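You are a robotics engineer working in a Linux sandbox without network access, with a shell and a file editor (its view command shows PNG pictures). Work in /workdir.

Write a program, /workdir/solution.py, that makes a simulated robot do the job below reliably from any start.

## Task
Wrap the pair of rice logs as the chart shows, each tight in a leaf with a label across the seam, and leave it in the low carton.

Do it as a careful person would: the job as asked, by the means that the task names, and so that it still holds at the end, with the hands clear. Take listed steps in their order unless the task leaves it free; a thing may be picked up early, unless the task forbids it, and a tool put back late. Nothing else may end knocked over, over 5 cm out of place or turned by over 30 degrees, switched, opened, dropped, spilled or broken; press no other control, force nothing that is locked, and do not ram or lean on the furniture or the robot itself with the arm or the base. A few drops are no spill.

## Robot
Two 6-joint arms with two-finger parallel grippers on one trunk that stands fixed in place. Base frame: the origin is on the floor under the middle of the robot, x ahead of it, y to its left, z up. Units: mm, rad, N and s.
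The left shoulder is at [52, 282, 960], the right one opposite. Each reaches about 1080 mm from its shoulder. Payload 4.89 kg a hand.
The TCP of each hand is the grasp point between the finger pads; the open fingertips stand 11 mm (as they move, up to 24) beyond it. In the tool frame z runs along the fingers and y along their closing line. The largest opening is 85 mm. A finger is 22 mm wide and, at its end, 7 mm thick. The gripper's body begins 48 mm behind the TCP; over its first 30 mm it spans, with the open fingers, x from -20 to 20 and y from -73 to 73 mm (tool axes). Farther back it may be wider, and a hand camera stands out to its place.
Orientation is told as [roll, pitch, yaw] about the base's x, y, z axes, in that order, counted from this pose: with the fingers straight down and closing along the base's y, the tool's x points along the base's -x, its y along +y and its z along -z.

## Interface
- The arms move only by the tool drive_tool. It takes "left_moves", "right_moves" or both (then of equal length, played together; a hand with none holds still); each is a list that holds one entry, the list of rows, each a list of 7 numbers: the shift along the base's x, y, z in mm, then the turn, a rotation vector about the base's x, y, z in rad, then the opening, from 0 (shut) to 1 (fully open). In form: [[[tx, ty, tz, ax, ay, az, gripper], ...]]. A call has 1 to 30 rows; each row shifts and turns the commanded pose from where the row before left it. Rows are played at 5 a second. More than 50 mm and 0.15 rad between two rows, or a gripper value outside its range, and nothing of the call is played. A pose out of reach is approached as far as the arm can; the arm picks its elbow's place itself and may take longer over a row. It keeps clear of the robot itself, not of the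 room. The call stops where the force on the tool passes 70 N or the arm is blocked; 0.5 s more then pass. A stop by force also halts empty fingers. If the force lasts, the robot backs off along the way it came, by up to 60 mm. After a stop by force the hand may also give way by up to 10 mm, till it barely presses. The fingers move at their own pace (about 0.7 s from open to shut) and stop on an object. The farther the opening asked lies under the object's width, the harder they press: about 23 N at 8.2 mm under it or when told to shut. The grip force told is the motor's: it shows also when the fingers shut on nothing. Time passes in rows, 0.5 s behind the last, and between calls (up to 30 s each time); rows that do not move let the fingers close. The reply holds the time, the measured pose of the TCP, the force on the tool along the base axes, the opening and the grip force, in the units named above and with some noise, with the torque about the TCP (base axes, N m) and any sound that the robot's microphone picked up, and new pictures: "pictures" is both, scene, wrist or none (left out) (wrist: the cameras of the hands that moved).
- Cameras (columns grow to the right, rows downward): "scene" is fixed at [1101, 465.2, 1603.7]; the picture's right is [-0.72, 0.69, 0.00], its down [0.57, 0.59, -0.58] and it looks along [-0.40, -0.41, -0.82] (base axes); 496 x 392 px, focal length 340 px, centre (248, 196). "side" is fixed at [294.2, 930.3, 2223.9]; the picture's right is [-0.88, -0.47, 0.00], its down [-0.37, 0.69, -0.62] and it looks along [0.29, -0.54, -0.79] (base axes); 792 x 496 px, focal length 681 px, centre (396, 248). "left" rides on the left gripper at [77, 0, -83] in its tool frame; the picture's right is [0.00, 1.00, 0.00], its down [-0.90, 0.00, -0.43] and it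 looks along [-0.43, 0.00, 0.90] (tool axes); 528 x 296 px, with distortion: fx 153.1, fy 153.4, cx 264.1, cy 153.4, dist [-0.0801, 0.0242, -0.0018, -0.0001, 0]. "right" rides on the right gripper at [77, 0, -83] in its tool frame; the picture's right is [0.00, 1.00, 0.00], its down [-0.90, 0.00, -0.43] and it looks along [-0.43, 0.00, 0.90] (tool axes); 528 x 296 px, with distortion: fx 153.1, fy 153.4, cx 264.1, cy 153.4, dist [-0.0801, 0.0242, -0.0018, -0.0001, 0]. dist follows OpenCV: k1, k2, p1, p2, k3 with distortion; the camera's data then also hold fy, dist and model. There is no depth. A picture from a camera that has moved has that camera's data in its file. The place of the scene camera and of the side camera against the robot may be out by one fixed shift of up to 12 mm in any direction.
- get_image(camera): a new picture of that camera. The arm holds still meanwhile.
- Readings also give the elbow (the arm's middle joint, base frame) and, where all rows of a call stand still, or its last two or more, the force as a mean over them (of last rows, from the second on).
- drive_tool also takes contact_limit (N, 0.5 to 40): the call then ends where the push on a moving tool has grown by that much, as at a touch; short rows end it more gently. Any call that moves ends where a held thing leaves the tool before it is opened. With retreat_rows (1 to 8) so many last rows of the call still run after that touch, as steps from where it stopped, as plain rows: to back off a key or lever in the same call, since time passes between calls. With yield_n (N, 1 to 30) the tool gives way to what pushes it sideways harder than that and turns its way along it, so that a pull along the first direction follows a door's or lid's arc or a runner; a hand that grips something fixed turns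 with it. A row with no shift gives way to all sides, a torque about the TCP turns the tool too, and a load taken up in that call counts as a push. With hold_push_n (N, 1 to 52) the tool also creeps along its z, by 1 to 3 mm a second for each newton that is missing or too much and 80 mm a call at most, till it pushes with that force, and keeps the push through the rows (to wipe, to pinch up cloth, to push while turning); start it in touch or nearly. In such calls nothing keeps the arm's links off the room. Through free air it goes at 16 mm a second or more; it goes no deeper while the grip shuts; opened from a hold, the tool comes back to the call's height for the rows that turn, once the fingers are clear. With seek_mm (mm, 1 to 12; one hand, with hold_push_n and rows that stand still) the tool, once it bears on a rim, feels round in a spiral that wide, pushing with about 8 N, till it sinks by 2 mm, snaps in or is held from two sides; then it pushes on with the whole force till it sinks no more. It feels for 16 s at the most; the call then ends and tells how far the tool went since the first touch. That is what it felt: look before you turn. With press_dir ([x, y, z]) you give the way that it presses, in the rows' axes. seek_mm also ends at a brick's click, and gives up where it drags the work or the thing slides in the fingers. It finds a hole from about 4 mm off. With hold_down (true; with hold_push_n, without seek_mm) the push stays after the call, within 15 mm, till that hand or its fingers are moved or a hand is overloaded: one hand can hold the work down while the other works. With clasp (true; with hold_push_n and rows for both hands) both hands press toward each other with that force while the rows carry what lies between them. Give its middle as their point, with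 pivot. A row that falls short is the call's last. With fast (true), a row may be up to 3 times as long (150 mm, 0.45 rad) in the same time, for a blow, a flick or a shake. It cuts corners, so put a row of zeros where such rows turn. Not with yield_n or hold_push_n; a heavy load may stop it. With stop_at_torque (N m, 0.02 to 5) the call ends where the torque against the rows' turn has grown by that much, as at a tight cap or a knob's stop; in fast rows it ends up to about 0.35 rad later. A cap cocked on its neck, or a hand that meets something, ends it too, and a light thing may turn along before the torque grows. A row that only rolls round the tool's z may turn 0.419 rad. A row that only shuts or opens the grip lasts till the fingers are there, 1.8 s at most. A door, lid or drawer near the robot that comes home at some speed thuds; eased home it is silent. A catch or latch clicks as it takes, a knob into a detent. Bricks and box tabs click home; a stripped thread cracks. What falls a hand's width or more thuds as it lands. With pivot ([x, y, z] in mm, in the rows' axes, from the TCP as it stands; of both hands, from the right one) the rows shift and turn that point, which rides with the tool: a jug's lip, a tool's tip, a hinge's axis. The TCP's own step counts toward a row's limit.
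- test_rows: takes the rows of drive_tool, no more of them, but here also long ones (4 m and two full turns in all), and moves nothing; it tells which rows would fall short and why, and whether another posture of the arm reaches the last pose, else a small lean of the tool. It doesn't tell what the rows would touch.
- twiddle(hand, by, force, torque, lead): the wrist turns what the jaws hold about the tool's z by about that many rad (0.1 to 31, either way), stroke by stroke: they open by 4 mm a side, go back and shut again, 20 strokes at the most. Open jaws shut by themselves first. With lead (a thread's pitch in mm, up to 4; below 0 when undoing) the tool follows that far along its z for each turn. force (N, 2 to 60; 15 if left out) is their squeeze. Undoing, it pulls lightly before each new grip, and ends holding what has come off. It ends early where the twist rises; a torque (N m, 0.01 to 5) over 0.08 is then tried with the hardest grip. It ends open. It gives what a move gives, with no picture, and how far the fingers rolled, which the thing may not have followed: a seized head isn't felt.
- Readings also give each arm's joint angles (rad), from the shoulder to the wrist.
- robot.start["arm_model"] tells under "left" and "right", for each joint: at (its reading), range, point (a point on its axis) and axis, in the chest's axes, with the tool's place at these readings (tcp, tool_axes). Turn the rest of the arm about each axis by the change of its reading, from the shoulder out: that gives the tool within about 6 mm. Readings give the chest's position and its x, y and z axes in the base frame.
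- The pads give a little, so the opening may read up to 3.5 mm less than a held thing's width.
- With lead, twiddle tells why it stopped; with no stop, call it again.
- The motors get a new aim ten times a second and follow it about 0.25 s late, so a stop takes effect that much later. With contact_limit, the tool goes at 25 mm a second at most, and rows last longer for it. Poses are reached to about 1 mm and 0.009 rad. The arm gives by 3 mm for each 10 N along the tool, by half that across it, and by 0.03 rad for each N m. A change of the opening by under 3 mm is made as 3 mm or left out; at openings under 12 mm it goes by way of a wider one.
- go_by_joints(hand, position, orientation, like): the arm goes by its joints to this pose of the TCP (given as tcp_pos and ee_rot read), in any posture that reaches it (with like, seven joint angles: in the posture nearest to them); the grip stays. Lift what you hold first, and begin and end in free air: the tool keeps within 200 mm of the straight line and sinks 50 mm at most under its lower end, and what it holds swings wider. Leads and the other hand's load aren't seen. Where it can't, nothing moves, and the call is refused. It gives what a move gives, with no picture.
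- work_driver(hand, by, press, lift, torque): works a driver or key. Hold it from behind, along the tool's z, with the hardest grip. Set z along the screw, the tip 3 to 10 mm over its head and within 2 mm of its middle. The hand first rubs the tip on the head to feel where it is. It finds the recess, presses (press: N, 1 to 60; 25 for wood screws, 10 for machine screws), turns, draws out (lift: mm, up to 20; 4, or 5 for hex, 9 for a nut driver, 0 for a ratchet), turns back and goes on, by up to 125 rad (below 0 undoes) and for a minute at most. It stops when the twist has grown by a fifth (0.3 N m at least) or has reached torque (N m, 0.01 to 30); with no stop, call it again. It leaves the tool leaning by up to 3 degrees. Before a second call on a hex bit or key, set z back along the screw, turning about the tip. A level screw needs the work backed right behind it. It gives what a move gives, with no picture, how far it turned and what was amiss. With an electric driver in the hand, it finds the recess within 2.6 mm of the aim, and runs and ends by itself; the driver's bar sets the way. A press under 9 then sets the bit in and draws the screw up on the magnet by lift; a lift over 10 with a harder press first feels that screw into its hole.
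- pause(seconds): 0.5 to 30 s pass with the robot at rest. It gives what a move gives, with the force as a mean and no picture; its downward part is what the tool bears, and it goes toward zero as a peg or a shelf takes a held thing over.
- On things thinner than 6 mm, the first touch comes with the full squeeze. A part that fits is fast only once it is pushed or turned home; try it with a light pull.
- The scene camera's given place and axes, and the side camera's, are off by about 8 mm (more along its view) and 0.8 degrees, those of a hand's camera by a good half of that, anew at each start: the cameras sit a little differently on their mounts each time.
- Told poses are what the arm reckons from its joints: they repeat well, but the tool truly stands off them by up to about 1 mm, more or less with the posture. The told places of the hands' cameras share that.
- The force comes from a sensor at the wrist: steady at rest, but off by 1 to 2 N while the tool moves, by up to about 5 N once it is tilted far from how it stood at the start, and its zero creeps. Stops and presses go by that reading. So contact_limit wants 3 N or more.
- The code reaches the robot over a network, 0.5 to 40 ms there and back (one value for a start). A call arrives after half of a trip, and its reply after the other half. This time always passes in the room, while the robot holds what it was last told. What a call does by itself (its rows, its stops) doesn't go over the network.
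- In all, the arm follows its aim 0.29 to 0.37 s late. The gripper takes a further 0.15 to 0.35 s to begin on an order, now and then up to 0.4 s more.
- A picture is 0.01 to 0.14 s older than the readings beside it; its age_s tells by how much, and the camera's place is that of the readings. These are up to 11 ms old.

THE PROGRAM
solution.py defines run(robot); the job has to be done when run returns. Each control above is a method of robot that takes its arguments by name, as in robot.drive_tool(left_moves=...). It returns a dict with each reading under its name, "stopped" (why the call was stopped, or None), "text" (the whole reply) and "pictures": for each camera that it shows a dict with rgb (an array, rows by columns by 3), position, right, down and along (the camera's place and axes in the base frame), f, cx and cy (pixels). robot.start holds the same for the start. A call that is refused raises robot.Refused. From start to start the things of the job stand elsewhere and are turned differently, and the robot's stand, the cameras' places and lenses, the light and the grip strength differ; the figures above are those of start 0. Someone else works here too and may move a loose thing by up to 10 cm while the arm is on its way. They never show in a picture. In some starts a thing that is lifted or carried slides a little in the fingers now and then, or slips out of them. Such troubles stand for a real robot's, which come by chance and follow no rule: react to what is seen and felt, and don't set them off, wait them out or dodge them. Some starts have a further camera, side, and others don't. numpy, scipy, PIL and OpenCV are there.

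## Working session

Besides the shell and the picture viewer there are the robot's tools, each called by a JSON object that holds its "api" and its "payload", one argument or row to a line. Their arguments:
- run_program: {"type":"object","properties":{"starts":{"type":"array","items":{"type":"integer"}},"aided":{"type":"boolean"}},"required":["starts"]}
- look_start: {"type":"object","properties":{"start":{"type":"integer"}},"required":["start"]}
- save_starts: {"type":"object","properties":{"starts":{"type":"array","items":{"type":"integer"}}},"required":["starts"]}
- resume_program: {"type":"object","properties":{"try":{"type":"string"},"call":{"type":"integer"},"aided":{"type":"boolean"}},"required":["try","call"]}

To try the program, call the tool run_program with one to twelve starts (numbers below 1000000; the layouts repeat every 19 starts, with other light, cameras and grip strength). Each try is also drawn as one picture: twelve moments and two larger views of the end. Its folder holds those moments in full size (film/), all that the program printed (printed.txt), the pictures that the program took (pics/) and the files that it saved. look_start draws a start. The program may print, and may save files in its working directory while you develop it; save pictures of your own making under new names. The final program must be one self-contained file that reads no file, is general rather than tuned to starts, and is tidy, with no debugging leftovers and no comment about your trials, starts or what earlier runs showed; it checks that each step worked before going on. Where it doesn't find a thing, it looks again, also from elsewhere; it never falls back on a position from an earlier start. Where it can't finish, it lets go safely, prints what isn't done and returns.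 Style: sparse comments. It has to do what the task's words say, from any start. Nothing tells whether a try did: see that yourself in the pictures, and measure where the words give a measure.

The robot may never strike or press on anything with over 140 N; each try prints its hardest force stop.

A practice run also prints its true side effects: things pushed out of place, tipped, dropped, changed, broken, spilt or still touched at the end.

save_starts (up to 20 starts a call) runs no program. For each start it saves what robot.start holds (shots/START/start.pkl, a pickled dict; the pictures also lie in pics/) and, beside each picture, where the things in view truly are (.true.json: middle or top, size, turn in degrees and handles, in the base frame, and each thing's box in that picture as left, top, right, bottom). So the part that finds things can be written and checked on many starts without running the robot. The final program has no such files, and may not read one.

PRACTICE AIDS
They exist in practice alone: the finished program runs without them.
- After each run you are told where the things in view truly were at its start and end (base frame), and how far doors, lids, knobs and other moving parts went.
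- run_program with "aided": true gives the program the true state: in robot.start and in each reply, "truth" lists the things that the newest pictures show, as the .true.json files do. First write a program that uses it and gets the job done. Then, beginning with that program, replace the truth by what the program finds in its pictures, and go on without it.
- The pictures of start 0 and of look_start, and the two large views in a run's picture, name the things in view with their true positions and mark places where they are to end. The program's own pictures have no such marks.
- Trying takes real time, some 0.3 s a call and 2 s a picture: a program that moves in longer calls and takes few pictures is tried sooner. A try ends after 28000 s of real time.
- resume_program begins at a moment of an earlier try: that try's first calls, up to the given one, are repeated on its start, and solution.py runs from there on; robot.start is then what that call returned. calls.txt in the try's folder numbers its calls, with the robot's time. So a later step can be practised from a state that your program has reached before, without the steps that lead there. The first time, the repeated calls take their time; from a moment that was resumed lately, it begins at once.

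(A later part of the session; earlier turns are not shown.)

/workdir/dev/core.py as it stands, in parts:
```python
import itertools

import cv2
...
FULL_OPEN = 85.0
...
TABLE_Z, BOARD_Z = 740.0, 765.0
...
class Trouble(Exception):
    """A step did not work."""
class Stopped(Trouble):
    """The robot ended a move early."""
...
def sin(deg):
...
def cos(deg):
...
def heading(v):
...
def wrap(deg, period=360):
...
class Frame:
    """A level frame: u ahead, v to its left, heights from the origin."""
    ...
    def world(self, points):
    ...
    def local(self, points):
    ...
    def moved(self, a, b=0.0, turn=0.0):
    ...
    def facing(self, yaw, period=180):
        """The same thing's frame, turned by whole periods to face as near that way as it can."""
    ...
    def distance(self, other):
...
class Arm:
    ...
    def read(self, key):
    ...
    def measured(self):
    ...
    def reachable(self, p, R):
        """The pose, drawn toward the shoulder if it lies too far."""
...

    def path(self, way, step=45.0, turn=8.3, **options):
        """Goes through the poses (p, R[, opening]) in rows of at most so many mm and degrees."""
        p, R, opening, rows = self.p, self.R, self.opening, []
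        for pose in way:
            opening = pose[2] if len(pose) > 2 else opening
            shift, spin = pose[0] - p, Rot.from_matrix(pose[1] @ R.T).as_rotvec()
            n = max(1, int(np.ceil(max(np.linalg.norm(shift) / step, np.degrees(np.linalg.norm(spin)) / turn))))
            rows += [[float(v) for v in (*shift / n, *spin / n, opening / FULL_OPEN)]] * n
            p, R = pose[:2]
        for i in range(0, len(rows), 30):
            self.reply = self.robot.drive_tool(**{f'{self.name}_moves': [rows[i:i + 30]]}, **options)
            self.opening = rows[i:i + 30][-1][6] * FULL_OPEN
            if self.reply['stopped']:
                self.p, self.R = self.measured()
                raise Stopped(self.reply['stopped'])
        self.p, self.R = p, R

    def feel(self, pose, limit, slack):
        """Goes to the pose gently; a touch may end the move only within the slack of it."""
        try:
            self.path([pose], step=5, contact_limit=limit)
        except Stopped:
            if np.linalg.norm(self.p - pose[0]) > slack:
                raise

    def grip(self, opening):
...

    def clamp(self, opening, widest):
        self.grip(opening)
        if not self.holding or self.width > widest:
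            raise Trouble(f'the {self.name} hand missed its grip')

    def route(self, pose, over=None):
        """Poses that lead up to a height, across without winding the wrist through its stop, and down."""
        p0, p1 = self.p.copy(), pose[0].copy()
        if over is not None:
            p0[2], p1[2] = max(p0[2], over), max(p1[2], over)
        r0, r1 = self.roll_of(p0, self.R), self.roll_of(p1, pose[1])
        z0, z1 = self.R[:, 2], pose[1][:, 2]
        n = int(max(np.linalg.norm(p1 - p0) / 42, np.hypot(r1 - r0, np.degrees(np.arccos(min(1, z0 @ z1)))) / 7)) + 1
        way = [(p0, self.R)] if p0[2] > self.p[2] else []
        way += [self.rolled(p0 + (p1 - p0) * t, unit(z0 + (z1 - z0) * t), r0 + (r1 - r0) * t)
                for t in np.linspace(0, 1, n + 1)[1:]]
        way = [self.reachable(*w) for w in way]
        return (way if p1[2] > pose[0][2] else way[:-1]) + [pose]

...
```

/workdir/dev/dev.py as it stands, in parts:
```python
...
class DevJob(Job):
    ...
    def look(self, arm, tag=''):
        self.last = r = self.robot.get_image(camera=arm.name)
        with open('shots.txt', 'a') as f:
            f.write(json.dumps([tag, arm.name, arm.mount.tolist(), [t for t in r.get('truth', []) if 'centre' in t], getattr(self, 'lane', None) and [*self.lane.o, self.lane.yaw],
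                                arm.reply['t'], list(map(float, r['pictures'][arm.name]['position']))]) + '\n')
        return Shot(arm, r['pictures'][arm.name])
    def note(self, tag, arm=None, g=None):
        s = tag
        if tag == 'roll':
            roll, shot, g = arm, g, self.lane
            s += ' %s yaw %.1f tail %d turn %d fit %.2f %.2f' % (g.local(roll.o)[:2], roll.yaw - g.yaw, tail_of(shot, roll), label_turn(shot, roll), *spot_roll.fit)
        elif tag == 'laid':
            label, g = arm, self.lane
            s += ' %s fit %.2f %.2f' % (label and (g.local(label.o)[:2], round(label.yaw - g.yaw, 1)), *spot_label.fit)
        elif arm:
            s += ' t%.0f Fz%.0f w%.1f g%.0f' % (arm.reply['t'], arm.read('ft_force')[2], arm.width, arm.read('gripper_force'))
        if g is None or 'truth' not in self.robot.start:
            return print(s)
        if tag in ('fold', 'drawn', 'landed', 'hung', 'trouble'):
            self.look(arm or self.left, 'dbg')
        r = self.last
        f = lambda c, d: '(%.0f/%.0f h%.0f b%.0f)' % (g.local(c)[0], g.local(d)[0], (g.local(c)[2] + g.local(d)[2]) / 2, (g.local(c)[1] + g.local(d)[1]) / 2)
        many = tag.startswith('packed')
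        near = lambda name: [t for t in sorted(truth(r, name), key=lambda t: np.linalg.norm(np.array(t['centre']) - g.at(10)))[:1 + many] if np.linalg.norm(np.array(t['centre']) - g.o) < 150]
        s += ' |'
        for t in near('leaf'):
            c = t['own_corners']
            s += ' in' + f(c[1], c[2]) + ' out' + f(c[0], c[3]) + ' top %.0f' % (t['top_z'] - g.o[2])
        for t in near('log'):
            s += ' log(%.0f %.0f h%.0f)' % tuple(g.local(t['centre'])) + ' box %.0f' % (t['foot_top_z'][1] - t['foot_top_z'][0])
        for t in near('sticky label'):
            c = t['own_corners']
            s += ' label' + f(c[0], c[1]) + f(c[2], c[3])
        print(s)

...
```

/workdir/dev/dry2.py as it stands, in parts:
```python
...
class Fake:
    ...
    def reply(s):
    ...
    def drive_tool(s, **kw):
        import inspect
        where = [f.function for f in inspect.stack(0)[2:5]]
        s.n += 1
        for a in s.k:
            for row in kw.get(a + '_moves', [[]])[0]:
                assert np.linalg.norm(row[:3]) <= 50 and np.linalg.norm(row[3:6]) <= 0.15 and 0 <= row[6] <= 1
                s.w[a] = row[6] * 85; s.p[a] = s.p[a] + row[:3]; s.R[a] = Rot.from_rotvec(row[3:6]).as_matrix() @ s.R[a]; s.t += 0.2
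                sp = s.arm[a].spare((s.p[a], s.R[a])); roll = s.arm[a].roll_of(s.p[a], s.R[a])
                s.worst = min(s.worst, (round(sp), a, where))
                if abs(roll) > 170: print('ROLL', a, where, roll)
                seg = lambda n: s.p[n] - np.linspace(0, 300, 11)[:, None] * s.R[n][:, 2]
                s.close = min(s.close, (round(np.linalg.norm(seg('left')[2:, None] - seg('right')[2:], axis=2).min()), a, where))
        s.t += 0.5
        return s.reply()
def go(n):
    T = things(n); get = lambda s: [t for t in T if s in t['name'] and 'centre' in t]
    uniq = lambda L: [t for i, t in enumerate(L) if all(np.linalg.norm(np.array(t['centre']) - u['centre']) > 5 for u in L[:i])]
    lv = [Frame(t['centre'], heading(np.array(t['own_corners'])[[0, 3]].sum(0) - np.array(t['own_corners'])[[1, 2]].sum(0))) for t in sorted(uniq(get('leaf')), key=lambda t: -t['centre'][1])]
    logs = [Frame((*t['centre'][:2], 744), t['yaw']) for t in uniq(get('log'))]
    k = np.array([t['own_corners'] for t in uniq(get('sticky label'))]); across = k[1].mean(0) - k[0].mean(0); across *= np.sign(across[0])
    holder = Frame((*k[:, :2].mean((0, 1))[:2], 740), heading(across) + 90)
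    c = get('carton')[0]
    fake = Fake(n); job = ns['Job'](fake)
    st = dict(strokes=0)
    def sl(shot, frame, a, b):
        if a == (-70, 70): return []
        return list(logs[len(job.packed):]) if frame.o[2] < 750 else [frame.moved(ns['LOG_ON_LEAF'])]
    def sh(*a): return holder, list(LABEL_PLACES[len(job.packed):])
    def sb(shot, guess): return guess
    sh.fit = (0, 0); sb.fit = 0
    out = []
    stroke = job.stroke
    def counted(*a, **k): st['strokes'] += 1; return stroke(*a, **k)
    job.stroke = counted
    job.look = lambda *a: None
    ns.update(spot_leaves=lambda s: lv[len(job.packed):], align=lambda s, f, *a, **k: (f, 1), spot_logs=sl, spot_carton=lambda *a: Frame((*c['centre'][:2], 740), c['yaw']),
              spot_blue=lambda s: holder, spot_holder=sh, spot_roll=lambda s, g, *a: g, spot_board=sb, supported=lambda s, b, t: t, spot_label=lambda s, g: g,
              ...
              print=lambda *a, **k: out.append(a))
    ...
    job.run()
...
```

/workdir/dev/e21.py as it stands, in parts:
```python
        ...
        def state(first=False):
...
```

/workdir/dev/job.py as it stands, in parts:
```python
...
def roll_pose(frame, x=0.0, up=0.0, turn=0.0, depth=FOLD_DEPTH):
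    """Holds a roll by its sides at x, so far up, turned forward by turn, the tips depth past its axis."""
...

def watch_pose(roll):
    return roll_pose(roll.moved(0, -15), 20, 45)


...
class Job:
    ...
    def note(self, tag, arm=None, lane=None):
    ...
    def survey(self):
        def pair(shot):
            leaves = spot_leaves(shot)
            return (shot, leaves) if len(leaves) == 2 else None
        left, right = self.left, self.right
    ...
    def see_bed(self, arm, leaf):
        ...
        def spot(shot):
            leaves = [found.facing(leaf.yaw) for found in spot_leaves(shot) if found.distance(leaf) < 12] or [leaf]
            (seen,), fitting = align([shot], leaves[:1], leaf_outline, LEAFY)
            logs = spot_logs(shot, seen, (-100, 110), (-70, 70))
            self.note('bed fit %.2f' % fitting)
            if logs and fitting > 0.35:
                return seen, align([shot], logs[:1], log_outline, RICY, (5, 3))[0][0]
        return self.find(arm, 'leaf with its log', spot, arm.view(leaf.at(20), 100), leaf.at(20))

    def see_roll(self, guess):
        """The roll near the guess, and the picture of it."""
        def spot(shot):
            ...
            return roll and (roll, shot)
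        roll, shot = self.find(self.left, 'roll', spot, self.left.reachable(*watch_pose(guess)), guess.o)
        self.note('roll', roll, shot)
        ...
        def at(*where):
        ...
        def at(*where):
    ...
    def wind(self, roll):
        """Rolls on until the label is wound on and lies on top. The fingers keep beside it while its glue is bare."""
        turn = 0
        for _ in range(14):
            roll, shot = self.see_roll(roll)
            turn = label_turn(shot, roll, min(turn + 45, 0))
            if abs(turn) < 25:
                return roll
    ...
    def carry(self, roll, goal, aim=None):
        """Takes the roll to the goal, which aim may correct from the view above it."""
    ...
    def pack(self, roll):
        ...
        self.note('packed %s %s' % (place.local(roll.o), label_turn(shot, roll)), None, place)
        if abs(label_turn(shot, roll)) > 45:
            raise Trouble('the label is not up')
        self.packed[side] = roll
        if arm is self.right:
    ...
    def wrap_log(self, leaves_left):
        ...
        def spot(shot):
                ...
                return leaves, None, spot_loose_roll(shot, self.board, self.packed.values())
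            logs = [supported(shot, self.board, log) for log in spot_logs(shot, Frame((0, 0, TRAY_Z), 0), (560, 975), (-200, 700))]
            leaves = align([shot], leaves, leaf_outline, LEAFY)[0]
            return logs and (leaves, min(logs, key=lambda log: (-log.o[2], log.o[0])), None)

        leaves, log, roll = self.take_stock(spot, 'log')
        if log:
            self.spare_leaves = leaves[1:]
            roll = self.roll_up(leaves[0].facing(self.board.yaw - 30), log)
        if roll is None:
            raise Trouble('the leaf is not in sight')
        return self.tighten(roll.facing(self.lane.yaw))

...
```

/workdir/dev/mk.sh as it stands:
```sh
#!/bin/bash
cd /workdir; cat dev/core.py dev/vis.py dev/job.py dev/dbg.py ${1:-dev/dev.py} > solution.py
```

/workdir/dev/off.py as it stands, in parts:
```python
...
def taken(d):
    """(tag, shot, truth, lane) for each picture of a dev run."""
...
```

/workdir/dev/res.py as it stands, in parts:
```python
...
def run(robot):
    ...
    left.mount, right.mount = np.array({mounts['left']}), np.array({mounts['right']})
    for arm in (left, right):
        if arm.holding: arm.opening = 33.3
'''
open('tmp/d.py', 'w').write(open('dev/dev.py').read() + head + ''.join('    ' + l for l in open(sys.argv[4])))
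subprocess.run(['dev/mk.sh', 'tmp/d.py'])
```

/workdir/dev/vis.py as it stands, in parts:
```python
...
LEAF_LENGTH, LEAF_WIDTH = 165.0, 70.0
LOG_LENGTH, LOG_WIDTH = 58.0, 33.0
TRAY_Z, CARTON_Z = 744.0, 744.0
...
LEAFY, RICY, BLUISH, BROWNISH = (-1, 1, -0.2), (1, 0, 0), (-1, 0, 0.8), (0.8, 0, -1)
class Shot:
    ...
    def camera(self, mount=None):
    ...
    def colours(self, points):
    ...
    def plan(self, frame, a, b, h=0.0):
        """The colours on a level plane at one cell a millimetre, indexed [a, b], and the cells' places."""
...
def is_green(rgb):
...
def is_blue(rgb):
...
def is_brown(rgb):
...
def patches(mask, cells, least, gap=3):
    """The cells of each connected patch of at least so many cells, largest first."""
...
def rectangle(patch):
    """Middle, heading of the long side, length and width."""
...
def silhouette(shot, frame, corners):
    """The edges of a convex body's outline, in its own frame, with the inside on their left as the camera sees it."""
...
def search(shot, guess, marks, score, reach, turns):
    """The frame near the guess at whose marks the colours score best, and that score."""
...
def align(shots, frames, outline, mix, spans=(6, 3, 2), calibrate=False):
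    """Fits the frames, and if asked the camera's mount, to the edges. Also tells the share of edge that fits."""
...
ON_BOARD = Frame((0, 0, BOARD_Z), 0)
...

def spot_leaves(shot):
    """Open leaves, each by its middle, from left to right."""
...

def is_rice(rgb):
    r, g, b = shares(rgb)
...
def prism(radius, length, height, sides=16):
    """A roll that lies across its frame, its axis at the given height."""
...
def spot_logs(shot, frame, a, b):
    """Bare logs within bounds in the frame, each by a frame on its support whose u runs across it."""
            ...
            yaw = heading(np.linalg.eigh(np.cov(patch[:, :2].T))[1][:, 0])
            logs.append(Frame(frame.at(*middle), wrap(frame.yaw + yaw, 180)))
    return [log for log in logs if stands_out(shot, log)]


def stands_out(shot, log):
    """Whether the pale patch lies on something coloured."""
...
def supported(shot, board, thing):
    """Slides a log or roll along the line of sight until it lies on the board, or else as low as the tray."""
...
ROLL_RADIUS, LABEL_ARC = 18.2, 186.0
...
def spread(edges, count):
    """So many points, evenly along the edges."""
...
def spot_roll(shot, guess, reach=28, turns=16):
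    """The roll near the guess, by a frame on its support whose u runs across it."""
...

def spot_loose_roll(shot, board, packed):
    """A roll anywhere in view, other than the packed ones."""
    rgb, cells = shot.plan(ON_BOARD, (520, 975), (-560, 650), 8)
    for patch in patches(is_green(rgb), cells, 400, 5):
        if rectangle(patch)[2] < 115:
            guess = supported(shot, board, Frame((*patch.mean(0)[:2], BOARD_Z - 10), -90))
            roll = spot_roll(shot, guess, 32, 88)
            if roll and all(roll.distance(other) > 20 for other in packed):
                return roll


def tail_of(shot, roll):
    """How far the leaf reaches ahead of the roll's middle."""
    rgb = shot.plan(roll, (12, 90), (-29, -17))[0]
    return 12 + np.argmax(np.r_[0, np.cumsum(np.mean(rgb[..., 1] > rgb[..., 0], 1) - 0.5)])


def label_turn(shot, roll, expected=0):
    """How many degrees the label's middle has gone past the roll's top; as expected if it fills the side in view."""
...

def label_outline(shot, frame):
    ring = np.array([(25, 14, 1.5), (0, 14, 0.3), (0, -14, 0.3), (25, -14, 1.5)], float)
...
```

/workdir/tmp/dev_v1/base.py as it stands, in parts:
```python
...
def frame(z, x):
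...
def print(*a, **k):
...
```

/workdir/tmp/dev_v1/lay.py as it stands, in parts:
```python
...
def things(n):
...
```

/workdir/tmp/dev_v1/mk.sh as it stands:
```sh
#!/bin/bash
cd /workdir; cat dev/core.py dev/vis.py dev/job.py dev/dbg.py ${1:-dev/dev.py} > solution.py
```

```bash
cd /workdir; python3 - <<'E'
def edit(p):
    global s, path
    if path: open(path,'w').write(s)
    path=p
    if p: s=open(p).read()
path=None
def rep(a,b):
    global s
    assert s.count(a)==1,(s.count(a),a)
    s=s.replace(a,b)
def between(a,b,new):
    global s
    i=s.index(a); j=s.index(b,i); s=s[:i]+new+s[j:]
edit('dev/core.py')
between("    def path(self, way,", "    def feel(", '''    def _rows(self, way, step, turn):
        """The rows through the way, and the pose after each."""
        p, R, opening, rows, poses = self.p, self.R, self.opening, [], []
        for pose in way:
            opening = pose[2] if len(pose) > 2 else opening
            shift, spin = pose[0] - p, Rot.from_matrix(pose[1] @ R.T).as_rotvec()
            n = max(1, int(np.ceil(max(np.linalg.norm(shift) / step, np.degrees(np.linalg.norm(spin)) / turn))))
            rows += [[float(v) for v in (*shift / n, *spin / n, opening / FULL_OPEN)]] * n
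            poses += [(p + shift * t, Rot.from_rotvec(spin * t).as_matrix() @ R, opening) for t in np.arange(1, n + 1) / n]
            p, R = pose[:2]
        return rows, poses

    def _play(self, rows, options):
        """Tells why the rows were stopped, if they were."""
        for i in range(0, len(rows), 30):
            self.reply = self.robot.drive_tool(**{f'{self.name}_moves': [rows[i:i + 30]]}, **options)
            self.opening = rows[i:i + 30][-1][6] * FULL_OPEN
            if self.reply['stopped']:
                return self.reply['stopped']

    def path(self, way, step=45.0, turn=8.3, **options):
        """Goes through the poses (p, R[, opening]) in rows of at most so many mm and degrees."""
        for _ in range(4):
            rows, poses = self._rows(way, step, turn)
            stop = self._play(rows, options)
            if not stop:
                self.p, self.R = poses[-1][:2]
                return
            self.p, self.R = self.measured()
            # A loss that the grip force does not bear out is no reason to stop.
            if 'held thing' not in stop or not self.holding:
                break
            way = poses[np.argmin([np.linalg.norm(pose[0] - self.p) for pose in poses]):]
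        raise Stopped(stop)

''')
between("    def clamp(", "    def route(", '''    def clamp(self, opening, widest):
        """Shuts to the opening, and a little more if the grip is weak."""
        for less in (0, 3.2):
            with contextlib.suppress(Stopped):
                self.grip(opening - less)
            if self.read('gripper_force') > 2.5:
                break
        if not self.holding or self.width > widest:
            raise Trouble(f'the {self.name} hand missed its grip')

''')
rep("import itertools\n","import contextlib\nimport itertools\n")
edit('dev/vis.py')
between("def label_turn(", "def label_outline(", '''def label_turn(shot, roll):
    """How many degrees the label's middle has gone past the roll's top."""
    a, _, h = roll.local(shot.camera()[0])
    turns = np.arange(-57, 58, 3) + round(heading((h - ROLL_RADIUS, a)))
    rgb = shot.colours(roll.world([[(ROLL_RADIUS * sin(t), b, ROLL_RADIUS * (1 + cos(t))) for b in range(-8, 9, 2)]
                                   for t in turns]))
    label, leaf = (turns[test(rgb).mean(1) > 0.5] for test in (is_label, is_green))
    if len(label) < 3:
        return 180
    if len(leaf) < 2:
        return 0
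    return label.max() - LABEL_ARC / 2 if leaf.mean() > label.mean() else label.min() + LABEL_ARC / 2


''')
between("def spot_leaves(", "def is_rice(", '''def spot_leaves(shot, logs=()):
    """Open leaves, each by its middle, from left to right. The logs may hide parts of them."""
    rgb, cells = shot.plan(ON_BOARD, (600, 1050), (-350, 500))
    green, leaves = is_green(rgb), []
    for log in logs:
        if abs(log.o[2] - BOARD_Z) < 5:
            green |= (np.abs(log.local(cells)[..., :2]) < (40, 15)).all(-1)
    for patch in patches(green, cells, 5500, 5):
        middle, yaw, length, width = rectangle(patch)
        if abs(length - LEAF_LENGTH) < 25 and abs(width - LEAF_WIDTH) < 15:
            leaves.append(Frame((*middle, BOARD_Z), yaw))
    return sorted(leaves, key=lambda leaf: -leaf.o[1])


''')
rep("""            logs.append(Frame(frame.at(*middle), wrap(frame.yaw + yaw, 180)))
""","""            logs.append(Frame(frame.at(*middle), wrap(frame.yaw + yaw, 180)))
        elif 3400 < len(patch) < 7000 and length < 140:
            logs.append(one_of_two(shot, Frame(frame.at(*middle), 0)))
""")
rep("def stands_out(", '''def one_of_two(shot, guess):
    """One of two logs that lie close together."""
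    def marks(frame):
        return np.vstack([spread(silhouette(shot, frame, prism(17 + grow, LOG_LENGTH - 4 + 2 * grow, LOG_WIDTH / 2, 8)), 40)
                          for grow in (-4, 4)])

    def score(rgb):
        pale = ~(is_blue(rgb) | is_green(rgb) | is_brown(rgb))
        return 2 * pale[:, :40].mean(1) - pale[:, 40:].mean(1)

    return search(shot, guess, marks, score, 36, 88)[0]


def stands_out(''')
between("def spot_loose_roll(", "def tail_of(", '''def spot_loose_roll(shot, board, packed):
    """A roll anywhere in view, other than the packed ones."""
    rgb, cells = shot.plan(ON_BOARD, (520, 975), (-560, 650), 8)
    green = is_green(rgb)
    for other in packed:
        green &= (np.abs(other.local(ON_BOARD.world(cells))[..., :2]) > (27, 48)).any(-1)
    for patch in patches(green, cells, 400, 5):
        if rectangle(patch)[2] < 115:
            guess = supported(shot, board, Frame((*patch.mean(0)[:2], BOARD_Z - 10), -90))
            roll = spot_roll(shot, guess, 32, 88)
            if roll and all(roll.distance(other) > 32 for other in packed):
                return roll


''')
edit('dev/job.py')
rep('''def watch_pose(roll):
    return roll_pose(roll.moved(0, -15), 20, 45)''','''def watch_pose(roll, turn=0.0):
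    return roll_pose(roll.moved(0, -15), 20 + 45 * sin(turn), 45 * cos(turn), turn)''')
rep("def see_roll(self, guess):","def see_roll(self, guess, turn=0.0):")
rep("spot, self.left.reachable(*watch_pose(guess)), guess.o)","spot, self.left.reachable(*watch_pose(guess, turn)), guess.o)")
rep("""        turn = 0
        for _ in range(14):
            roll, shot = self.see_roll(roll)
            turn = label_turn(shot, roll, min(turn + 45, 0))
""","""        for _ in range(14):
            roll, shot = self.see_roll(roll, 16)
            turn = label_turn(shot, roll)
""")
rep("""            leaves = [found.facing(leaf.yaw) for found in spot_leaves(shot) if found.distance(leaf) < 12] or [leaf]
            (seen,), fitting = align([shot], leaves[:1], leaf_outline, LEAFY)
            logs = spot_logs(shot, seen, (-100, 110), (-70, 70))
            self.note('bed fit %.2f' % fitting)
            if logs and fitting > 0.35:
                return seen, align([shot], logs[:1], log_outline, RICY, (5, 3))[0][0]
""","""            logs = spot_logs(shot, leaf, (-110, 130), (-90, 90))
            found = min(spot_leaves(shot, logs), key=leaf.distance, default=leaf)
            (seen,), fitting = align([shot], [found.facing(leaf.yaw) if found.distance(leaf) < 50 else leaf], leaf_outline, LEAFY)
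            self.note('bed fit %.2f' % fitting)
            if logs and fitting > 0.35:
                return seen, align([shot], [min(logs, key=seen.distance)], log_outline, RICY, (5, 3))[0][0]
""")
rep("""        if abs(label_turn(shot, roll)) > 45:
            raise""","""        if abs(label_turn(shot, roll)) > 45:
            self.carry(roll, self.lane)
            raise""")
between("            leaves = spot_leaves(shot)\n            if len(leaves) < leaves_left:", "        leaves, log, roll = self.take_stock", '''            logs = [supported(shot, self.board, log) for log in spot_logs(shot, Frame((0, 0, TRAY_Z), 0), (560, 975), (-200, 700))]
            leaves = spot_leaves(shot, logs)
            if len(leaves) < leaves_left:
                roll = spot_loose_roll(shot, self.board, self.packed.values())
                return roll and (leaves, None, roll)
            leaves = align([shot], leaves, leaf_outline, LEAFY)[0]
            return logs and (leaves, min(logs, key=lambda log: (-log.o[2], log.o[0])), None)

''')
rep("""        if roll is None:
            raise Trouble('the leaf is not in sight')
""","")
edit(None)
p='dev/dry2.py'; t=open(p).read(); t=t.replace("spot_leaves=lambda s: lv","spot_leaves=lambda s, *a: lv"); open(p,'w').write(t)
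E
python3 dev/dry2.py 2>&1 | cut -c1-120 | grep -v "^     spare" | awk '{print $1,$2,$4,$5,$6,$7}' | tr '\n' ';'; dev/mk.sh
cat > tmp/t7.py <<'E'
exec(open('dev/off.py').read())
import time
d = 'runs/032_start305'
board = None
for tag, shot, T, lane in taken(d):
    if tag == 'log' and shot.position[2] > 1000:
        b = [t for t in things(305 % 19) if 'board' in t['name']][0]; board = Frame((*b['centre'][:2], BOARD_Z), b['yaw'] + 90)
        t0 = time.time()
        logs = [supported(shot, board, log) for log in spot_logs(shot, Frame((0, 0, TRAY_Z), 0), (560, 975), (-200, 700))]
        print([(l.o, round(l.yaw)) for l in logs], [(l.o, round(l.yaw)) for l in align([shot], spot_leaves(shot, logs), leaf_outline, LEAFY)[0]], '%.1f' % (time.time() - t0))
E
python3 tmp/t7.py | head -4
```

```text
0 t395 (17, 'right', ['path', 'travel',;1 t411 (0, 'right', ['path', 'lift_fold',;2 t405 (0, 'right', ['path', 'travel',;3 t386 (0, 'left', ['path', 'travel',;4 t404 (1, 'right', ['path', 'travel',;5 t410 (9, 'left', ['path', 'lay_log',;6 t408 (0, 'right', ['path', 'fetch_label',;7 t398 (0, 'right', ['path', 'travel',;8 t399 (0, 'left', ['path', 'lift_fold',;9 t387 (13, 'right', ['path', 'travel',;10 t385 (0, 'left', ['path', 'travel',;11 t395 (0, 'right', ['path', 'fetch_label',;12 t411 (5, 'left', ['path', 'travel',;13 t409 (0, 'right', ['path', 'fetch_label',;14 t397 (0, 'left', ['path', 'lift_fold',;15 t387 (6, 'right', ['path', 'grip',;16 t409 (5, 'right', ['path', 'travel',;17 t401 (0, 'right', ['path', 'fetch_label',;18 t395 (14, 'left', ['path', 'lift_fold',;Traceback (most recent call last):
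  File "/workdir/tmp/t7.py", line 7, in <module>
    b = [t for t in things(305 % 19) if 'board' in t['name']][0]; board = Frame((*b['centre'][:2], BOARD_Z), b['yaw'] + 90)
        ~~~~~~~~~~~~~~~~~~~~~~~~~~~~~~~~~~~~~~~~~~~~~~~~~~~~~^^^
IndexError: list index out of range
```

```bash
cd /workdir; sed -i "s/        b = \[t for t in things.*/        board = Frame((867, -69, BOARD_Z), -6)/" tmp/t7.py; python3 tmp/t7.py | head -4; python3 - <<'E'
p='dev/dry2.py'; t=open(p).read(); t=t.replace("inspect.stack(0)[2:5]","inspect.stack(0)[3:6]"); open(p,'w').write(t)
E
```

```text
[(array([840.2, 187.8, 744. ]), -7), (array([772. , 199.5, 744. ]), -7)] [(array([846.7,  -7. , 765. ]), -7), (array([ 833. , -126.2,  765. ]), -7)] 0.4
[(array([841.1, 188. , 744. ]), -6)] [(array([ 833.4, -126.4,  765. ]), -7)] 0.3
[(array([854.4,  29.6, 765. ]), 64)] [(array([871.4,  57. , 765. ]), 65)] 0.3
[(array([854.2,  30.2, 765. ]), 64)] [(array([871.6,  57.5, 765. ]), 65)] 0.3
```

```bash
cd /workdir; python3 - <<'E'
p='dev/dev.py'; s=open(p).read()
s=s.replace("""list(map(float, r['pictures'][arm.name]['position']))]) + '\\n')""","""list(map(float, r['pictures'][arm.name]['position'])), self.state()]) + '\\n')""")
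s=s.replace("    def note(self, tag","""    def state(self):
        def lit(v):
            if isinstance(v, Frame): return 'Frame(%s, %r)' % (v.o.tolist(), float(v.yaw))
            if isinstance(v, dict): return '{%s}' % ', '.join('%r: %s' % (k, lit(x)) for k, x in v.items())
            if isinstance(v, list): return '[%s]' % ', '.join(map(lit, v))
            return repr(v.item() if hasattr(v, 'item') else v)
        return lit({k: v for k, v in vars(self).items() if k not in ('robot', 'left', 'right', 'last')})
    def note(self, tag""")
open(p,'w').write(s)
p='dev/res.py'; s=open(p).read()
s=s.replace("    for arm in (left, right):","    vars(job).update({S0[-1][7] if len(S0[-1]) > 7 else {}})\n    for arm in (left, right):")
open(p,'w').write(s)
E
dev/mk.sh; python3 -c "
import runpy; runpy.run_path('solution.py')"
```

```text
(no output)
```

{"api": "run_program", "payload": {
  "starts": [211,314,315,317,318,319,320,321,322],
  "aided": true
}}

```text
start 211: the program ran to its end; ended at 506 s after 302 calls; force stops 0; side effects: none; picture: runs/034_start211/film.png
truly, at the start (base frame, mm): low carton top [735.0, -309.0, 744.0], turned -106.0 degrees; long banana leaf middle [815.0, 48.0, 765.0], its own corners [[898.0, 83.0, 765.0], [733.0, 82.0, 765.0], [733.0, 13.0, 765.0], [898.0, 13.0, 765.0]], 100% lying open; long banana leaf middle [816.0, -72.0, 765.0], its own corners [[898.0, -37.0, 765.0], [733.0, -37.0, 765.0], [733.0, -107.0, 765.0], [898.0, -107.0, 765.0]], 100% lying open; sticky rice log middle [812.0, 266.0, 760.0], turned -18.0 degrees; sticky rice log middle [878.0, 244.0, 760.0], turned -18.0 degrees; sticky label middle [990.0, -290.0, 834.0], its own corners [[974.0, -307.0, 858.0], [1002.0, -309.0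, 858.0], [1005.0, -272.0, 809.0], [977.0, -270.0, 809.0]], 71% lying open; sticky label middle [1044.0, -293.0, 834.0], its own corners [[1028.0, -311.0, 858.0], [1056.0, -313.0, 858.0], [1059.0, -276.0, 809.0], [1031.0, -274.0, 809.0]], 71% lying open; small blue tray middle [845.0, 255.0, 745.0], turned -108.0 degrees; low carton middle [735.0, -309.0, 760.0], turned -106.0 degrees; wrapping board middle [843.0, -12.0, 752.0], turned -90.0 degrees
truly, at the end (base frame, mm): low carton top [735.0, -309.0, 744.0], turned -106.0 degrees; long banana leaf middle [726.0, -337.0, 763.0], its own corners [[762.0, -349.0, 782.0], [754.0, -355.0, 746.0], [687.0, -335.0, 747.0], [697.0, -325.0, 783.0]], 27% lying open; long banana leaf middle [739.0, -285.0, 763.0], its own corners [[779.0, -293.0, 782.0], [766.0, -302.0, 747.0], [699.0, -283.0, 749.0], [713.0, -269.0, 781.0]], 27% lying open; sticky rice log middle [727.0, -333.0, 761.0], turned -107.0 degrees; sticky rice log middle [743.0, -282.0, 761.0], turned -107.0 degrees; sticky label middle [726.0, -331.0, 772.0], its own corners [[745.0, -319.0, 758.0], [718.0, -312.0, 757.0], [706.0, -346.0, 764.0], [732.0, -354.0, 763.0]], 70% lying open; sticky label middle [740.0, -280.0, 772.0], its own corners [[760.0, -268.0, 758.0], [733.0, -261.0, 756.0], [719.0, -294.0, 765.0], [746.0, -303.0, 763.0]], 70% lying open; low carton middle [735.0, -309.0, 760.0], turned -106.0 degrees; small blue tray middle [845.0, 256.0, 745.0], turned -108.0 degrees

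start 314: the program ran to its end; ended at 585 s after 365 calls; force stops 0; side effects: wr rice broken; wr label is still touched; picture: runs/034_start314/film.png
truly, at the start (base frame, mm): low carton top [764.0, -139.0, 744.0], turned -90.0 degrees; long banana leaf middle [836.0, 236.0, 765.0], its own corners [[913.0, 282.0, 765.0], [749.0, 261.0, 765.0], [758.0, 191.0, 765.0], [922.0, 212.0, 765.0]], 100% lying open; long banana leaf middle [851.0, 117.0, 765.0], its own corners [[928.0, 162.0, 765.0], [765.0, 142.0, 765.0], [774.0, 72.0, 765.0], [937.0, 93.0, 765.0]], 100% lying open; sticky rice log middle [773.0, 450.0, 760.0], turned 9.0 degrees; sticky rice log middle [843.0, 460.0, 760.0], turned 9.0 degrees; sticky label middle [919.0, -151.0, 834.0], its own corners [[902.0, -167.0, 858.0], [929.0, -173.0, 858.0], [936.0, -136.0, 809.0], [909.0, -131.0, 809.0]], 69% lying open; sticky label middle [972.0, -162.0, 834.0], its own corners [[955.0, -178.0, 858.0], [982.0, -183.0, 858.0], [989.0, -146.0, 809.0], [962.0, -141.0, 809.0]], 71% lying open; low carton middle [764.0, -139.0, 760.0], turned -90.0 degrees; small blue tray middle [808.0, 455.0, 745.0], turned -81.0 degrees; wrapping board middle [871.0, 180.0, 752.0], turned -83.0 degrees
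truly, at the end (base frame, mm): low carton top [764.0, -139.0, 744.0], turned -90.0 degrees; long banana leaf middle [763.0, -169.0, 764.0], its own corners [[801.0, -161.0, 784.0], [796.0, -180.0, 750.0], [726.0, -180.0, 750.0], [731.0, -159.0, 781.0]], 27% lying open; long banana leaf middle [622.0, 389.0, 866.0], its own corners [[650.0, 398.0, 946.0], [660.0, 419.0, 803.0], [591.0, 416.0, 797.0], [582.0, 384.0, 943.0]], 26% lying open; sticky rice log middle [763.0, -165.0, 761.0], turned -90.0 degrees; sticky rice log middle [875.0, 264.0, 781.0], turned -118.0 degrees; sticky label middle [763.0, -165.0, 772.0], its own corners [[779.0, -147.0, 761.0], [751.0, -147.0, 759.0], [748.0, -185.0, 763.0], [776.0, -185.0, 761.0]], 71% lying open; sticky label middle [613.0, 390.0, 949.0], its own corners [[627.0, 386.0, 977.0], [600.0, 380.0, 976.0], [602.0, 383.0, 919.0], [630.0, 388.0, 920.0]], 27% lying open; small blue tray middle [808.0, 456.0, 745.0], turned -81.0 degrees; low carton middle [764.0, -139.0, 760.0], turned -90.0 degrees; wrapping board middle [871.0, 180.0, 752.0], turned -83.0 degrees

start 315: the program ran to its end; ended at 458 s after 276 calls; force stops 0; side effects: none; picture: runs/034_start315/film.png
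truly, at the start (base frame, mm): low carton top [787.0, -223.0, 744.0], turned -104.0 degrees; long banana leaf middle [810.0, 190.0, 765.0], its own corners [[899.0, 205.0, 765.0], [738.0, 242.0, 765.0], [722.0, 174.0, 765.0], [883.0, 137.0, 765.0]], 100% lying open; long banana leaf middle [784.0, 73.0, 765.0], its own corners [[872.0, 88.0, 765.0], [711.0, 125.0, 765.0], [696.0, 57.0, 765.0], [856.0, 20.0, 765.0]], 100% lying open; sticky rice log middle [747.0, 406.0, 760.0], turned -12.0 degrees; sticky rice log middle [816.0, 392.0, 760.0], turned -12.0 degrees; sticky label middle [962.0, -196.0, 834.0], its own corners [[942.0, -208.0, 858.0], [968.0, -219.0, 858.0], [982.0, -184.0, 809.0], [956.0, -174.0, 809.0]], 71% lying open; sticky label middle [1012.0, -217.0, 834.0], its own corners [[992.0, -229.0, 858.0], [1018.0, -240.0, 858.0], [1032.0, -205.0, 809.0], [1006.0, -195.0, 809.0]], 71% lying open; low carton middle [787.0, -223.0, 760.0], turned -104.0 degrees; small blue tray middle [782.0, 399.0, 745.0], turned -102.0 degrees; label holder middle [1014.0, -143.0, 791.0], turned -23.0 degrees; wrapping board middle [824.0, 125.0, 752.0], turned -103.0 degrees
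truly, at the end (base frame, mm): low carton top [787.0, -223.0, 744.0], turned -104.0 degrees; long banana leaf middle [779.0, -252.0, 764.0], its own corners [[816.0, -260.0, 783.0], [808.0, -270.0, 749.0], [740.0, -252.0, 749.0], [750.0, -238.0, 782.0]], 27% lying open; long banana leaf middle [793.0, -200.0, 763.0], its own corners [[829.0, -207.0, 783.0], [823.0, -217.0, 746.0], [755.0, -200.0, 748.0], [762.0, -187.0, 783.0]], 26% lying open; sticky rice log middle [782.0, -250.0, 762.0], turned -105.0 degrees; sticky rice log middle [794.0, -197.0, 761.0], turned -104.0 degrees; sticky label middle [779.0, -246.0, 772.0], its own corners [[799.0, -235.0, 756.0], [772.0, -228.0, 753.0], [758.0, -262.0, 769.0], [785.0, -270.0, 767.0]], 71% lying open; sticky label middle [794.0, -194.0, 772.0], its own corners [[813.0, -184.0, 756.0], [786.0, -177.0, 754.0], [774.0, -209.0, 769.0], [801.0, -217.0, 766.0]], 69% lying open; small blue tray middle [782.0, 400.0, 745.0], turned -102.0 degrees; low carton middle [787.0, -223.0, 760.0], turned -104.0 degrees; wrapping board middle [824.0, 125.0, 752.0], turned -103.0 degrees

start 317: the program ran to its end; ended at 517 s after 298 calls; force stops 0; side effects: none; picture: runs/034_start317/film.png
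truly, at the start (base frame, mm): low carton top [808.0, -331.0, 744.0], turned -81.0 degrees; long banana leaf middle [781.0, 52.0, 765.0], its own corners [[861.0, 93.0, 765.0], [696.0, 81.0, 765.0], [701.0, 11.0, 765.0], [866.0, 23.0, 765.0]], 100% lying open; long banana leaf middle [790.0, -68.0, 765.0], its own corners [[869.0, -27.0, 765.0], [705.0, -39.0, 765.0], [710.0, -109.0, 765.0], [874.0, -97.0, 765.0]], 100% lying open; sticky rice log middle [735.0, 311.0, 760.0], turned -20.0 degrees; sticky rice log middle [801.0, 288.0, 760.0], turned -20.0 degrees; sticky label middle [1013.0, -251.0, 834.0], its own corners [[992.0, -261.0, 858.0], [1017.0, -274.0, 858.0], [1035.0, -242.0, 809.0], [1010.0, -228.0, 809.0]], 70% lying open; sticky label middle [1061.0, -277.0, 834.0], its own corners [[1039.0, -287.0, 858.0], [1064.0, -300.0, 858.0], [1082.0, -268.0, 809.0], [1057.0, -254.0, 809.0]], 70% lying open; low carton middle [808.0, -331.0, 760.0], turned -81.0 degrees; small blue tray middle [768.0, 299.0, 745.0], turned -110.0 degrees
truly, at the end (base frame, mm): low carton top [808.0, -331.0, 744.0], turned -81.0 degrees; long banana leaf middle [810.0, -361.0, 764.0], its own corners [[846.0, -344.0, 782.0], [842.0, -367.0, 751.0], [775.0, -383.0, 753.0], [777.0, -355.0, 779.0]], 27% lying open; long banana leaf middle [801.0, -306.0, 765.0], its own corners [[836.0, -293.0, 786.0], [835.0, -314.0, 755.0], [766.0, -327.0, 758.0], [767.0, -303.0, 785.0]], 25% lying open; sticky rice log middle [806.0, -358.0, 761.0], turned -65.0 degrees; sticky rice log middle [801.0, -303.0, 761.0], turned -17.0 degrees; sticky label middle [806.0, -354.0, 771.0], its own corners [[819.0, -339.0, 753.0], [791.0, -344.0, 751.0], [795.0, -378.0, 769.0], [822.0, -373.0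, 768.0]], 65% lying open; sticky label middle [798.0, -298.0, 772.0], its own corners [[811.0, -284.0, 752.0], [784.0, -289.0, 751.0], [788.0, -323.0, 775.0], [815.0, -318.0, 774.0]], 65% lying open; small blue tray middle [768.0, 300.0, 745.0], turned -110.0 degrees; low carton middle [808.0, -331.0, 760.0], turned -81.0 degrees

start 318: the program ran to its end; ended at 1316 s after 827 calls; force stops 0; side effects: none; picture: runs/034_start318/film.png
truly, at the start (base frame, mm): low carton top [736.0, -224.0, 744.0], turned -89.0 degrees; long banana leaf middle [785.0, 99.0, 765.0], its own corners [[858.0, 151.0, 765.0], [697.0, 116.0, 765.0], [712.0, 48.0, 765.0], [873.0, 83.0, 765.0]], 100% lying open; long banana leaf middle [810.0, -18.0, 765.0], its own corners [[884.0, 34.0, 765.0], [722.0, -1.0, 765.0], [737.0, -69.0, 765.0], [898.0, -35.0, 765.0]], 100% lying open; sticky rice log middle [702.0, 295.0, 760.0], turned -1.0 degrees; sticky rice log middle [772.0, 293.0, 760.0], turned -1.0 degrees; sticky label middle [886.0, -259.0, 834.0], its own corners [[865.0, -268.0, 858.0], [889.0, -282.0, 858.0], [907.0, -249.0, 809.0], [883.0, -236.0, 809.0]], 71% lying open; sticky label middle [933.0, -285.0, 834.0], its own corners [[912.0, -295.0, 858.0], [936.0, -308.0, 858.0], [954.0, -276.0, 809.0], [930.0, -262.0, 809.0]], 71% lying open; low carton middle [736.0, -224.0, 760.0], turned -89.0 degrees; small blue tray middle [737.0, 294.0, 745.0], turned -91.0 degrees; label holder middle [943.0, -212.0, 791.0], turned -29.0 degrees
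truly, at the end (base frame, mm): low carton top [736.0, -224.0, 744.0], turned -89.0 degrees; long banana leaf middle [734.0, -254.0, 763.0], its own corners [[772.0, -254.0, 785.0], [766.0, -264.0, 749.0], [696.0, -267.0, 748.0], [703.0, -253.0, 782.0]], 27% lying open; long banana leaf middle [823.0, 38.0, 777.0], its own corners [[862.0, 60.0, 765.0], [826.0, 74.0, 773.0], [792.0, 14.0, 775.0], [824.0, 1.0, 765.0]], 29% lying open; sticky rice log middle [735.0, -250.0, 761.0], turned -90.0 degrees; sticky rice log middle [830.0, 48.0, 782.0], turned -172.0 degrees; sticky label middle [732.0, -249.0, 772.0], its own corners [[747.0, -232.0, 758.0], [719.0, -233.0, 756.0], [717.0, -270.0, 765.0], [745.0, -269.0, 765.0]], 71% lying open; sticky label middle [840.0, 22.0, 765.0], its own corners [[873.0, 13.0, 765.0], [855.0, -9.0, 766.0], [807.0, 31.0, 765.0], [825.0, 52.0, 765.0]], 100% lying open; wrapping board middle [825.0, 47.0, 752.0], turned -78.0 degrees; low carton middle [736.0, -224.0, 760.0], turned -89.0 degrees; small blue tray middle [737.0, 295.0, 745.0], turned -91.0 degrees; label holder middle [943.0, -212.0, 791.0], turned -29.0 degrees; wrapping chart middle [1120.0, 200.0, 873.0], turned -78.0 degrees

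start 319: the program ran to its end; ended at 450 s after 267 calls; force stops 0; side effects: none; picture: runs/034_start319/film.png
truly, at the start (base frame, mm): low carton top [761.0, -61.0, 744.0], turned -87.0 degrees; long banana leaf middle [809.0, 287.0, 765.0], its own corners [[889.0, 327.0, 765.0], [724.0, 318.0, 765.0], [728.0, 248.0, 765.0], [893.0, 257.0, 765.0]], 100% lying open; long banana leaf middle [815.0, 167.0, 765.0], its own corners [[895.0, 207.0, 765.0], [731.0, 198.0, 765.0], [734.0, 128.0, 765.0], [899.0, 137.0, 765.0]], 100% lying open; sticky rice log middle [750.0, 493.0, 760.0], turned 2.0 degrees; sticky rice log middle [820.0, 495.0, 760.0], turned 2.0 degrees; sticky label middle [886.0, -100.0, 834.0], its own corners [[863.0, -108.0, 858.0], [886.0, -124.0, 858.0], [908.0, -93.0, 809.0], [885.0, -77.0, 809.0]], 73% lying open; sticky label middle [930.0, -131.0, 834.0], its own corners [[908.0, -138.0, 858.0], [931.0, -154.0, 858.0], [952.0, -124.0, 809.0], [929.0, -108.0, 809.0]], 73% lying open; low carton middle [761.0, -61.0, 760.0], turned -87.0 degrees; small blue tray middle [785.0, 494.0, 745.0], turned -88.0 degrees; wrapping board middle [839.0, 229.0, 752.0], turned -87.0 degrees
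truly, at the end (base frame, mm): low carton top [761.0, -61.0, 744.0], turned -87.0 degrees; long banana leaf middle [761.0, -91.0, 765.0], its own corners [[797.0, -77.0, 782.0], [795.0, -104.0, 756.0], [726.0, -107.0, 757.0], [728.0, -79.0, 780.0]], 25% lying open; long banana leaf middle [758.0, -38.0, 764.0], its own corners [[795.0, -25.0, 782.0], [792.0, -51.0, 753.0], [722.0, -53.0, 754.0], [725.0, -26.0, 780.0]], 25% lying open; sticky rice log middle [763.0, -89.0, 761.0], turned 53.0 degrees; sticky rice log middle [759.0, -35.0, 761.0], turned 16.0 degrees; sticky label middle [761.0, -81.0, 769.0], its own corners [[775.0, -76.0, 746.0], [747.0, -78.0, 746.0], [747.0, -104.0, 779.0], [775.0, -103.0, 779.0]], 55% lying open; sticky label middle [758.0, -28.0, 769.0], its own corners [[773.0, -21.0, 746.0], [745.0, -22.0, 746.0], [744.0, -49.0, 774.0], [772.0, -48.0, 773.0]], 57% lying open; small blue tray middle [785.0, 494.0, 745.0], turned -88.0 degrees; wrapping board middle [839.0, 229.0, 752.0], turned -87.0 degrees

start 320: the program ran to its end; ended at 503 s after 303 calls; force stops 0; side effects: none; picture: runs/034_start320/film.png
truly, at the start (base frame, mm): low carton top [787.0, -337.0, 744.0], turned -80.0 degrees; long banana leaf middle [816.0, 68.0, 765.0], its own corners [[893.0, 113.0, 765.0], [730.0, 92.0, 765.0], [738.0, 23.0, 765.0], [902.0, 43.0, 765.0]], 100% lying open; long banana leaf middle [831.0, -51.0, 765.0], its own corners [[908.0, -6.0, 765.0], [744.0, -27.0, 765.0], [753.0, -96.0, 765.0], [917.0, -76.0, 765.0]], 100% lying open; sticky rice log middle [844.0, 282.0, 760.0], turned 3.0 degrees; sticky rice log middle [914.0, 285.0, 760.0], turned 3.0 degrees; sticky label middle [933.0, -333.0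, 834.0], its own corners [[919.0, -352.0, 858.0], [947.0, -352.0, 858.0], [947.0, -315.0, 809.0], [919.0, -315.0, 809.0]], 71% lying open; sticky label middle [987.0, -333.0, 834.0], its own corners [[973.0, -352.0, 858.0], [1001.0, -352.0, 858.0], [1001.0, -315.0, 809.0], [973.0, -315.0, 809.0]], 71% lying open; low carton middle [787.0, -337.0, 760.0], turned -80.0 degrees
truly, at the end (base frame, mm): low carton top [787.0, -337.0, 744.0], turned -80.0 degrees; long banana leaf middle [790.0, -368.0, 762.0], its own corners [[829.0, -363.0, 782.0], [822.0, -364.0, 745.0], [754.0, -380.0, 745.0], [760.0, -375.0, 781.0]], 28% lying open; long banana leaf middle [781.0, -315.0, 762.0], its own corners [[817.0, -307.0, 782.0], [812.0, -311.0, 745.0], [745.0, -329.0, 746.0], [749.0, -320.0, 782.0]], 27% lying open; sticky rice log middle [792.0, -363.0, 761.0], turned -80.0 degrees; sticky rice log middle [780.0, -311.0, 761.0], turned -80.0 degrees; sticky label middle [788.0, -364.0, 772.0], its own corners [[800.0, -342.0, 761.0], [772.0, -348.0, 759.0], [778.0, -386.0, 761.0], [805.0, -380.0, 761.0]], 73% lying open; sticky label middle [778.0, -312.0, 772.0], its own corners [[789.0, -290.0, 763.0], [761.0, -296.0, 762.0], [768.0, -333.0, 758.0], [795.0, -327.0, 758.0]], 69% lying open; low carton middle [787.0, -337.0, 760.0], turned -80.0 degrees; small blue tray middle [879.0, 284.0, 745.0], turned -87.0 degrees

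start 321: the program ran to its end; ended at 483 s after 289 calls; force stops 0; side effects: none; picture: runs/034_start321/film.png
truly, at the start (base frame, mm): low carton top [806.0, -210.0, 744.0], turned -85.0 degrees; long banana leaf middle [795.0, 140.0, 765.0], its own corners [[877.0, 176.0, 765.0], [712.0, 173.0, 765.0], [713.0, 103.0, 765.0], [878.0, 106.0, 765.0]], 100% lying open; long banana leaf middle [797.0, 20.0, 765.0], its own corners [[879.0, 56.0, 765.0], [714.0, 53.0, 765.0], [716.0, -17.0, 765.0], [881.0, -14.0, 765.0]], 100% lying open; sticky rice log middle [850.0, 382.0, 760.0], turned -2.0 degrees; sticky rice log middle [920.0, 379.0, 760.0], turned -2.0 degrees; sticky label middle [994.0, -167.0, 834.0], its own corners [[972.0, -173.0, 858.0], [994.0, -190.0, 858.0], [1016.0, -160.0, 809.0], [994.0, -144.0, 809.0]], 72% lying open; sticky label middle [1038.0, -199.0, 834.0], its own corners [[1015.0, -206.0, 858.0], [1037.0, -223.0, 858.0], [1060.0, -193.0, 809.0], [1037.0, -176.0, 809.0]], 72% lying open; low carton middle [806.0, -210.0, 760.0], turned -85.0 degrees
truly, at the end (base frame, mm): low carton top [806.0, -210.0, 744.0], turned -85.0 degrees; long banana leaf middle [809.0, -238.0, 764.0], its own corners [[845.0, -226.0, 783.0], [843.0, -247.0, 752.0], [773.0, -255.0, 754.0], [775.0, -233.0, 781.0]], 26% lying open; long banana leaf middle [802.0, -183.0, 766.0], its own corners [[840.0, -165.0, 781.0], [836.0, -195.0, 757.0], [766.0, -203.0, 760.0], [770.0, -170.0, 776.0]], 26% lying open; sticky rice log middle [809.0, -235.0, 761.0], turned -85.0 degrees; sticky rice log middle [802.0, -181.0, 761.0], turned -42.0 degrees; sticky label middle [807.0, -232.0, 772.0], its own corners [[820.0, -214.0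, 756.0], [793.0, -218.0, 755.0], [795.0, -255.0, 767.0], [823.0, -252.0, 767.0]], 69% lying open; sticky label middle [800.0, -174.0, 770.0], its own corners [[815.0, -164.0, 749.0], [788.0, -169.0, 748.0], [787.0, -199.0, 777.0], [815.0, -196.0, 775.0]], 64% lying open; small blue tray middle [885.0, 381.0, 745.0], turned -92.0 degrees; low carton middle [806.0, -210.0, 760.0], turned -85.0 degrees

start 322: the program ran to its end; ended at 476 s after 285 calls; force stops 0; side effects: none; picture: runs/034_start322/film.png
truly, at the start (base frame, mm): low carton top [756.0, -277.0, 744.0], turned -128.0 degrees; long banana leaf middle [796.0, 113.0, 765.0], its own corners [[879.0, 147.0, 765.0], [714.0, 149.0, 765.0], [713.0, 79.0, 765.0], [878.0, 77.0, 765.0]], 100% lying open; long banana leaf middle [795.0, -7.0, 765.0], its own corners [[878.0, 27.0, 765.0], [713.0, 29.0, 765.0], [712.0, -41.0, 765.0], [877.0, -43.0, 765.0]], 100% lying open; sticky rice log middle [808.0, 342.0, 760.0], turned 3.0 degrees; sticky rice log middle [878.0, 345.0, 760.0], turned 3.0 degrees; sticky label middle [922.0, -238.0, 834.0], its own corners [[903.0, -252.0, 858.0], [930.0, -261.0, 858.0], [941.0, -225.0, 809.0], [915.0, -217.0, 809.0]], 70% lying open; sticky label middle [974.0, -255.0, 834.0], its own corners [[955.0, -269.0, 858.0], [981.0, -277.0, 858.0], [993.0, -242.0, 809.0], [966.0, -233.0, 809.0]], 71% lying open; low carton middle [756.0, -277.0, 760.0], turned -128.0 degrees; label holder middle [969.0, -182.0, 791.0], turned -18.0 degrees
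truly, at the end (base frame, mm): low carton top [756.0, -277.0, 744.0], turned -128.0 degrees; long banana leaf middle [736.0, -301.0, 763.0], its own corners [[766.0, -326.0, 781.0], [756.0, -328.0, 745.0], [701.0, -285.0, 749.0], [713.0, -280.0, 784.0]], 27% lying open; long banana leaf middle [770.0, -257.0, 765.0], its own corners [[808.0, -269.0, 781.0], [784.0, -290.0, 760.0], [729.0, -247.0, 764.0], [754.0, -224.0, 781.0]], 27% lying open; sticky rice log middle [739.0, -298.0, 761.0], turned -128.0 degrees; sticky rice log middle [771.0, -256.0, 761.0], turned -127.0 degrees; sticky label middle [739.0, -297.0, 773.0], its own corners [[762.0, -293.0, 760.0], [740.0, -276.0, 758.0], [715.0, -303.0, 765.0], [736.0, -321.0, 763.0]], 73% lying open; sticky label middle [773.0, -252.0, 772.0], its own corners [[793.0, -251.0, 755.0], [771.0, -234.0, 754.0], [748.0, -260.0, 769.0], [769.0, -279.0, 769.0]], 69% lying open; low carton middle [756.0, -277.0, 760.0], turned -128.0 degrees; small blue tray middle [843.0, 344.0, 745.0], turned -87.0 degrees
```

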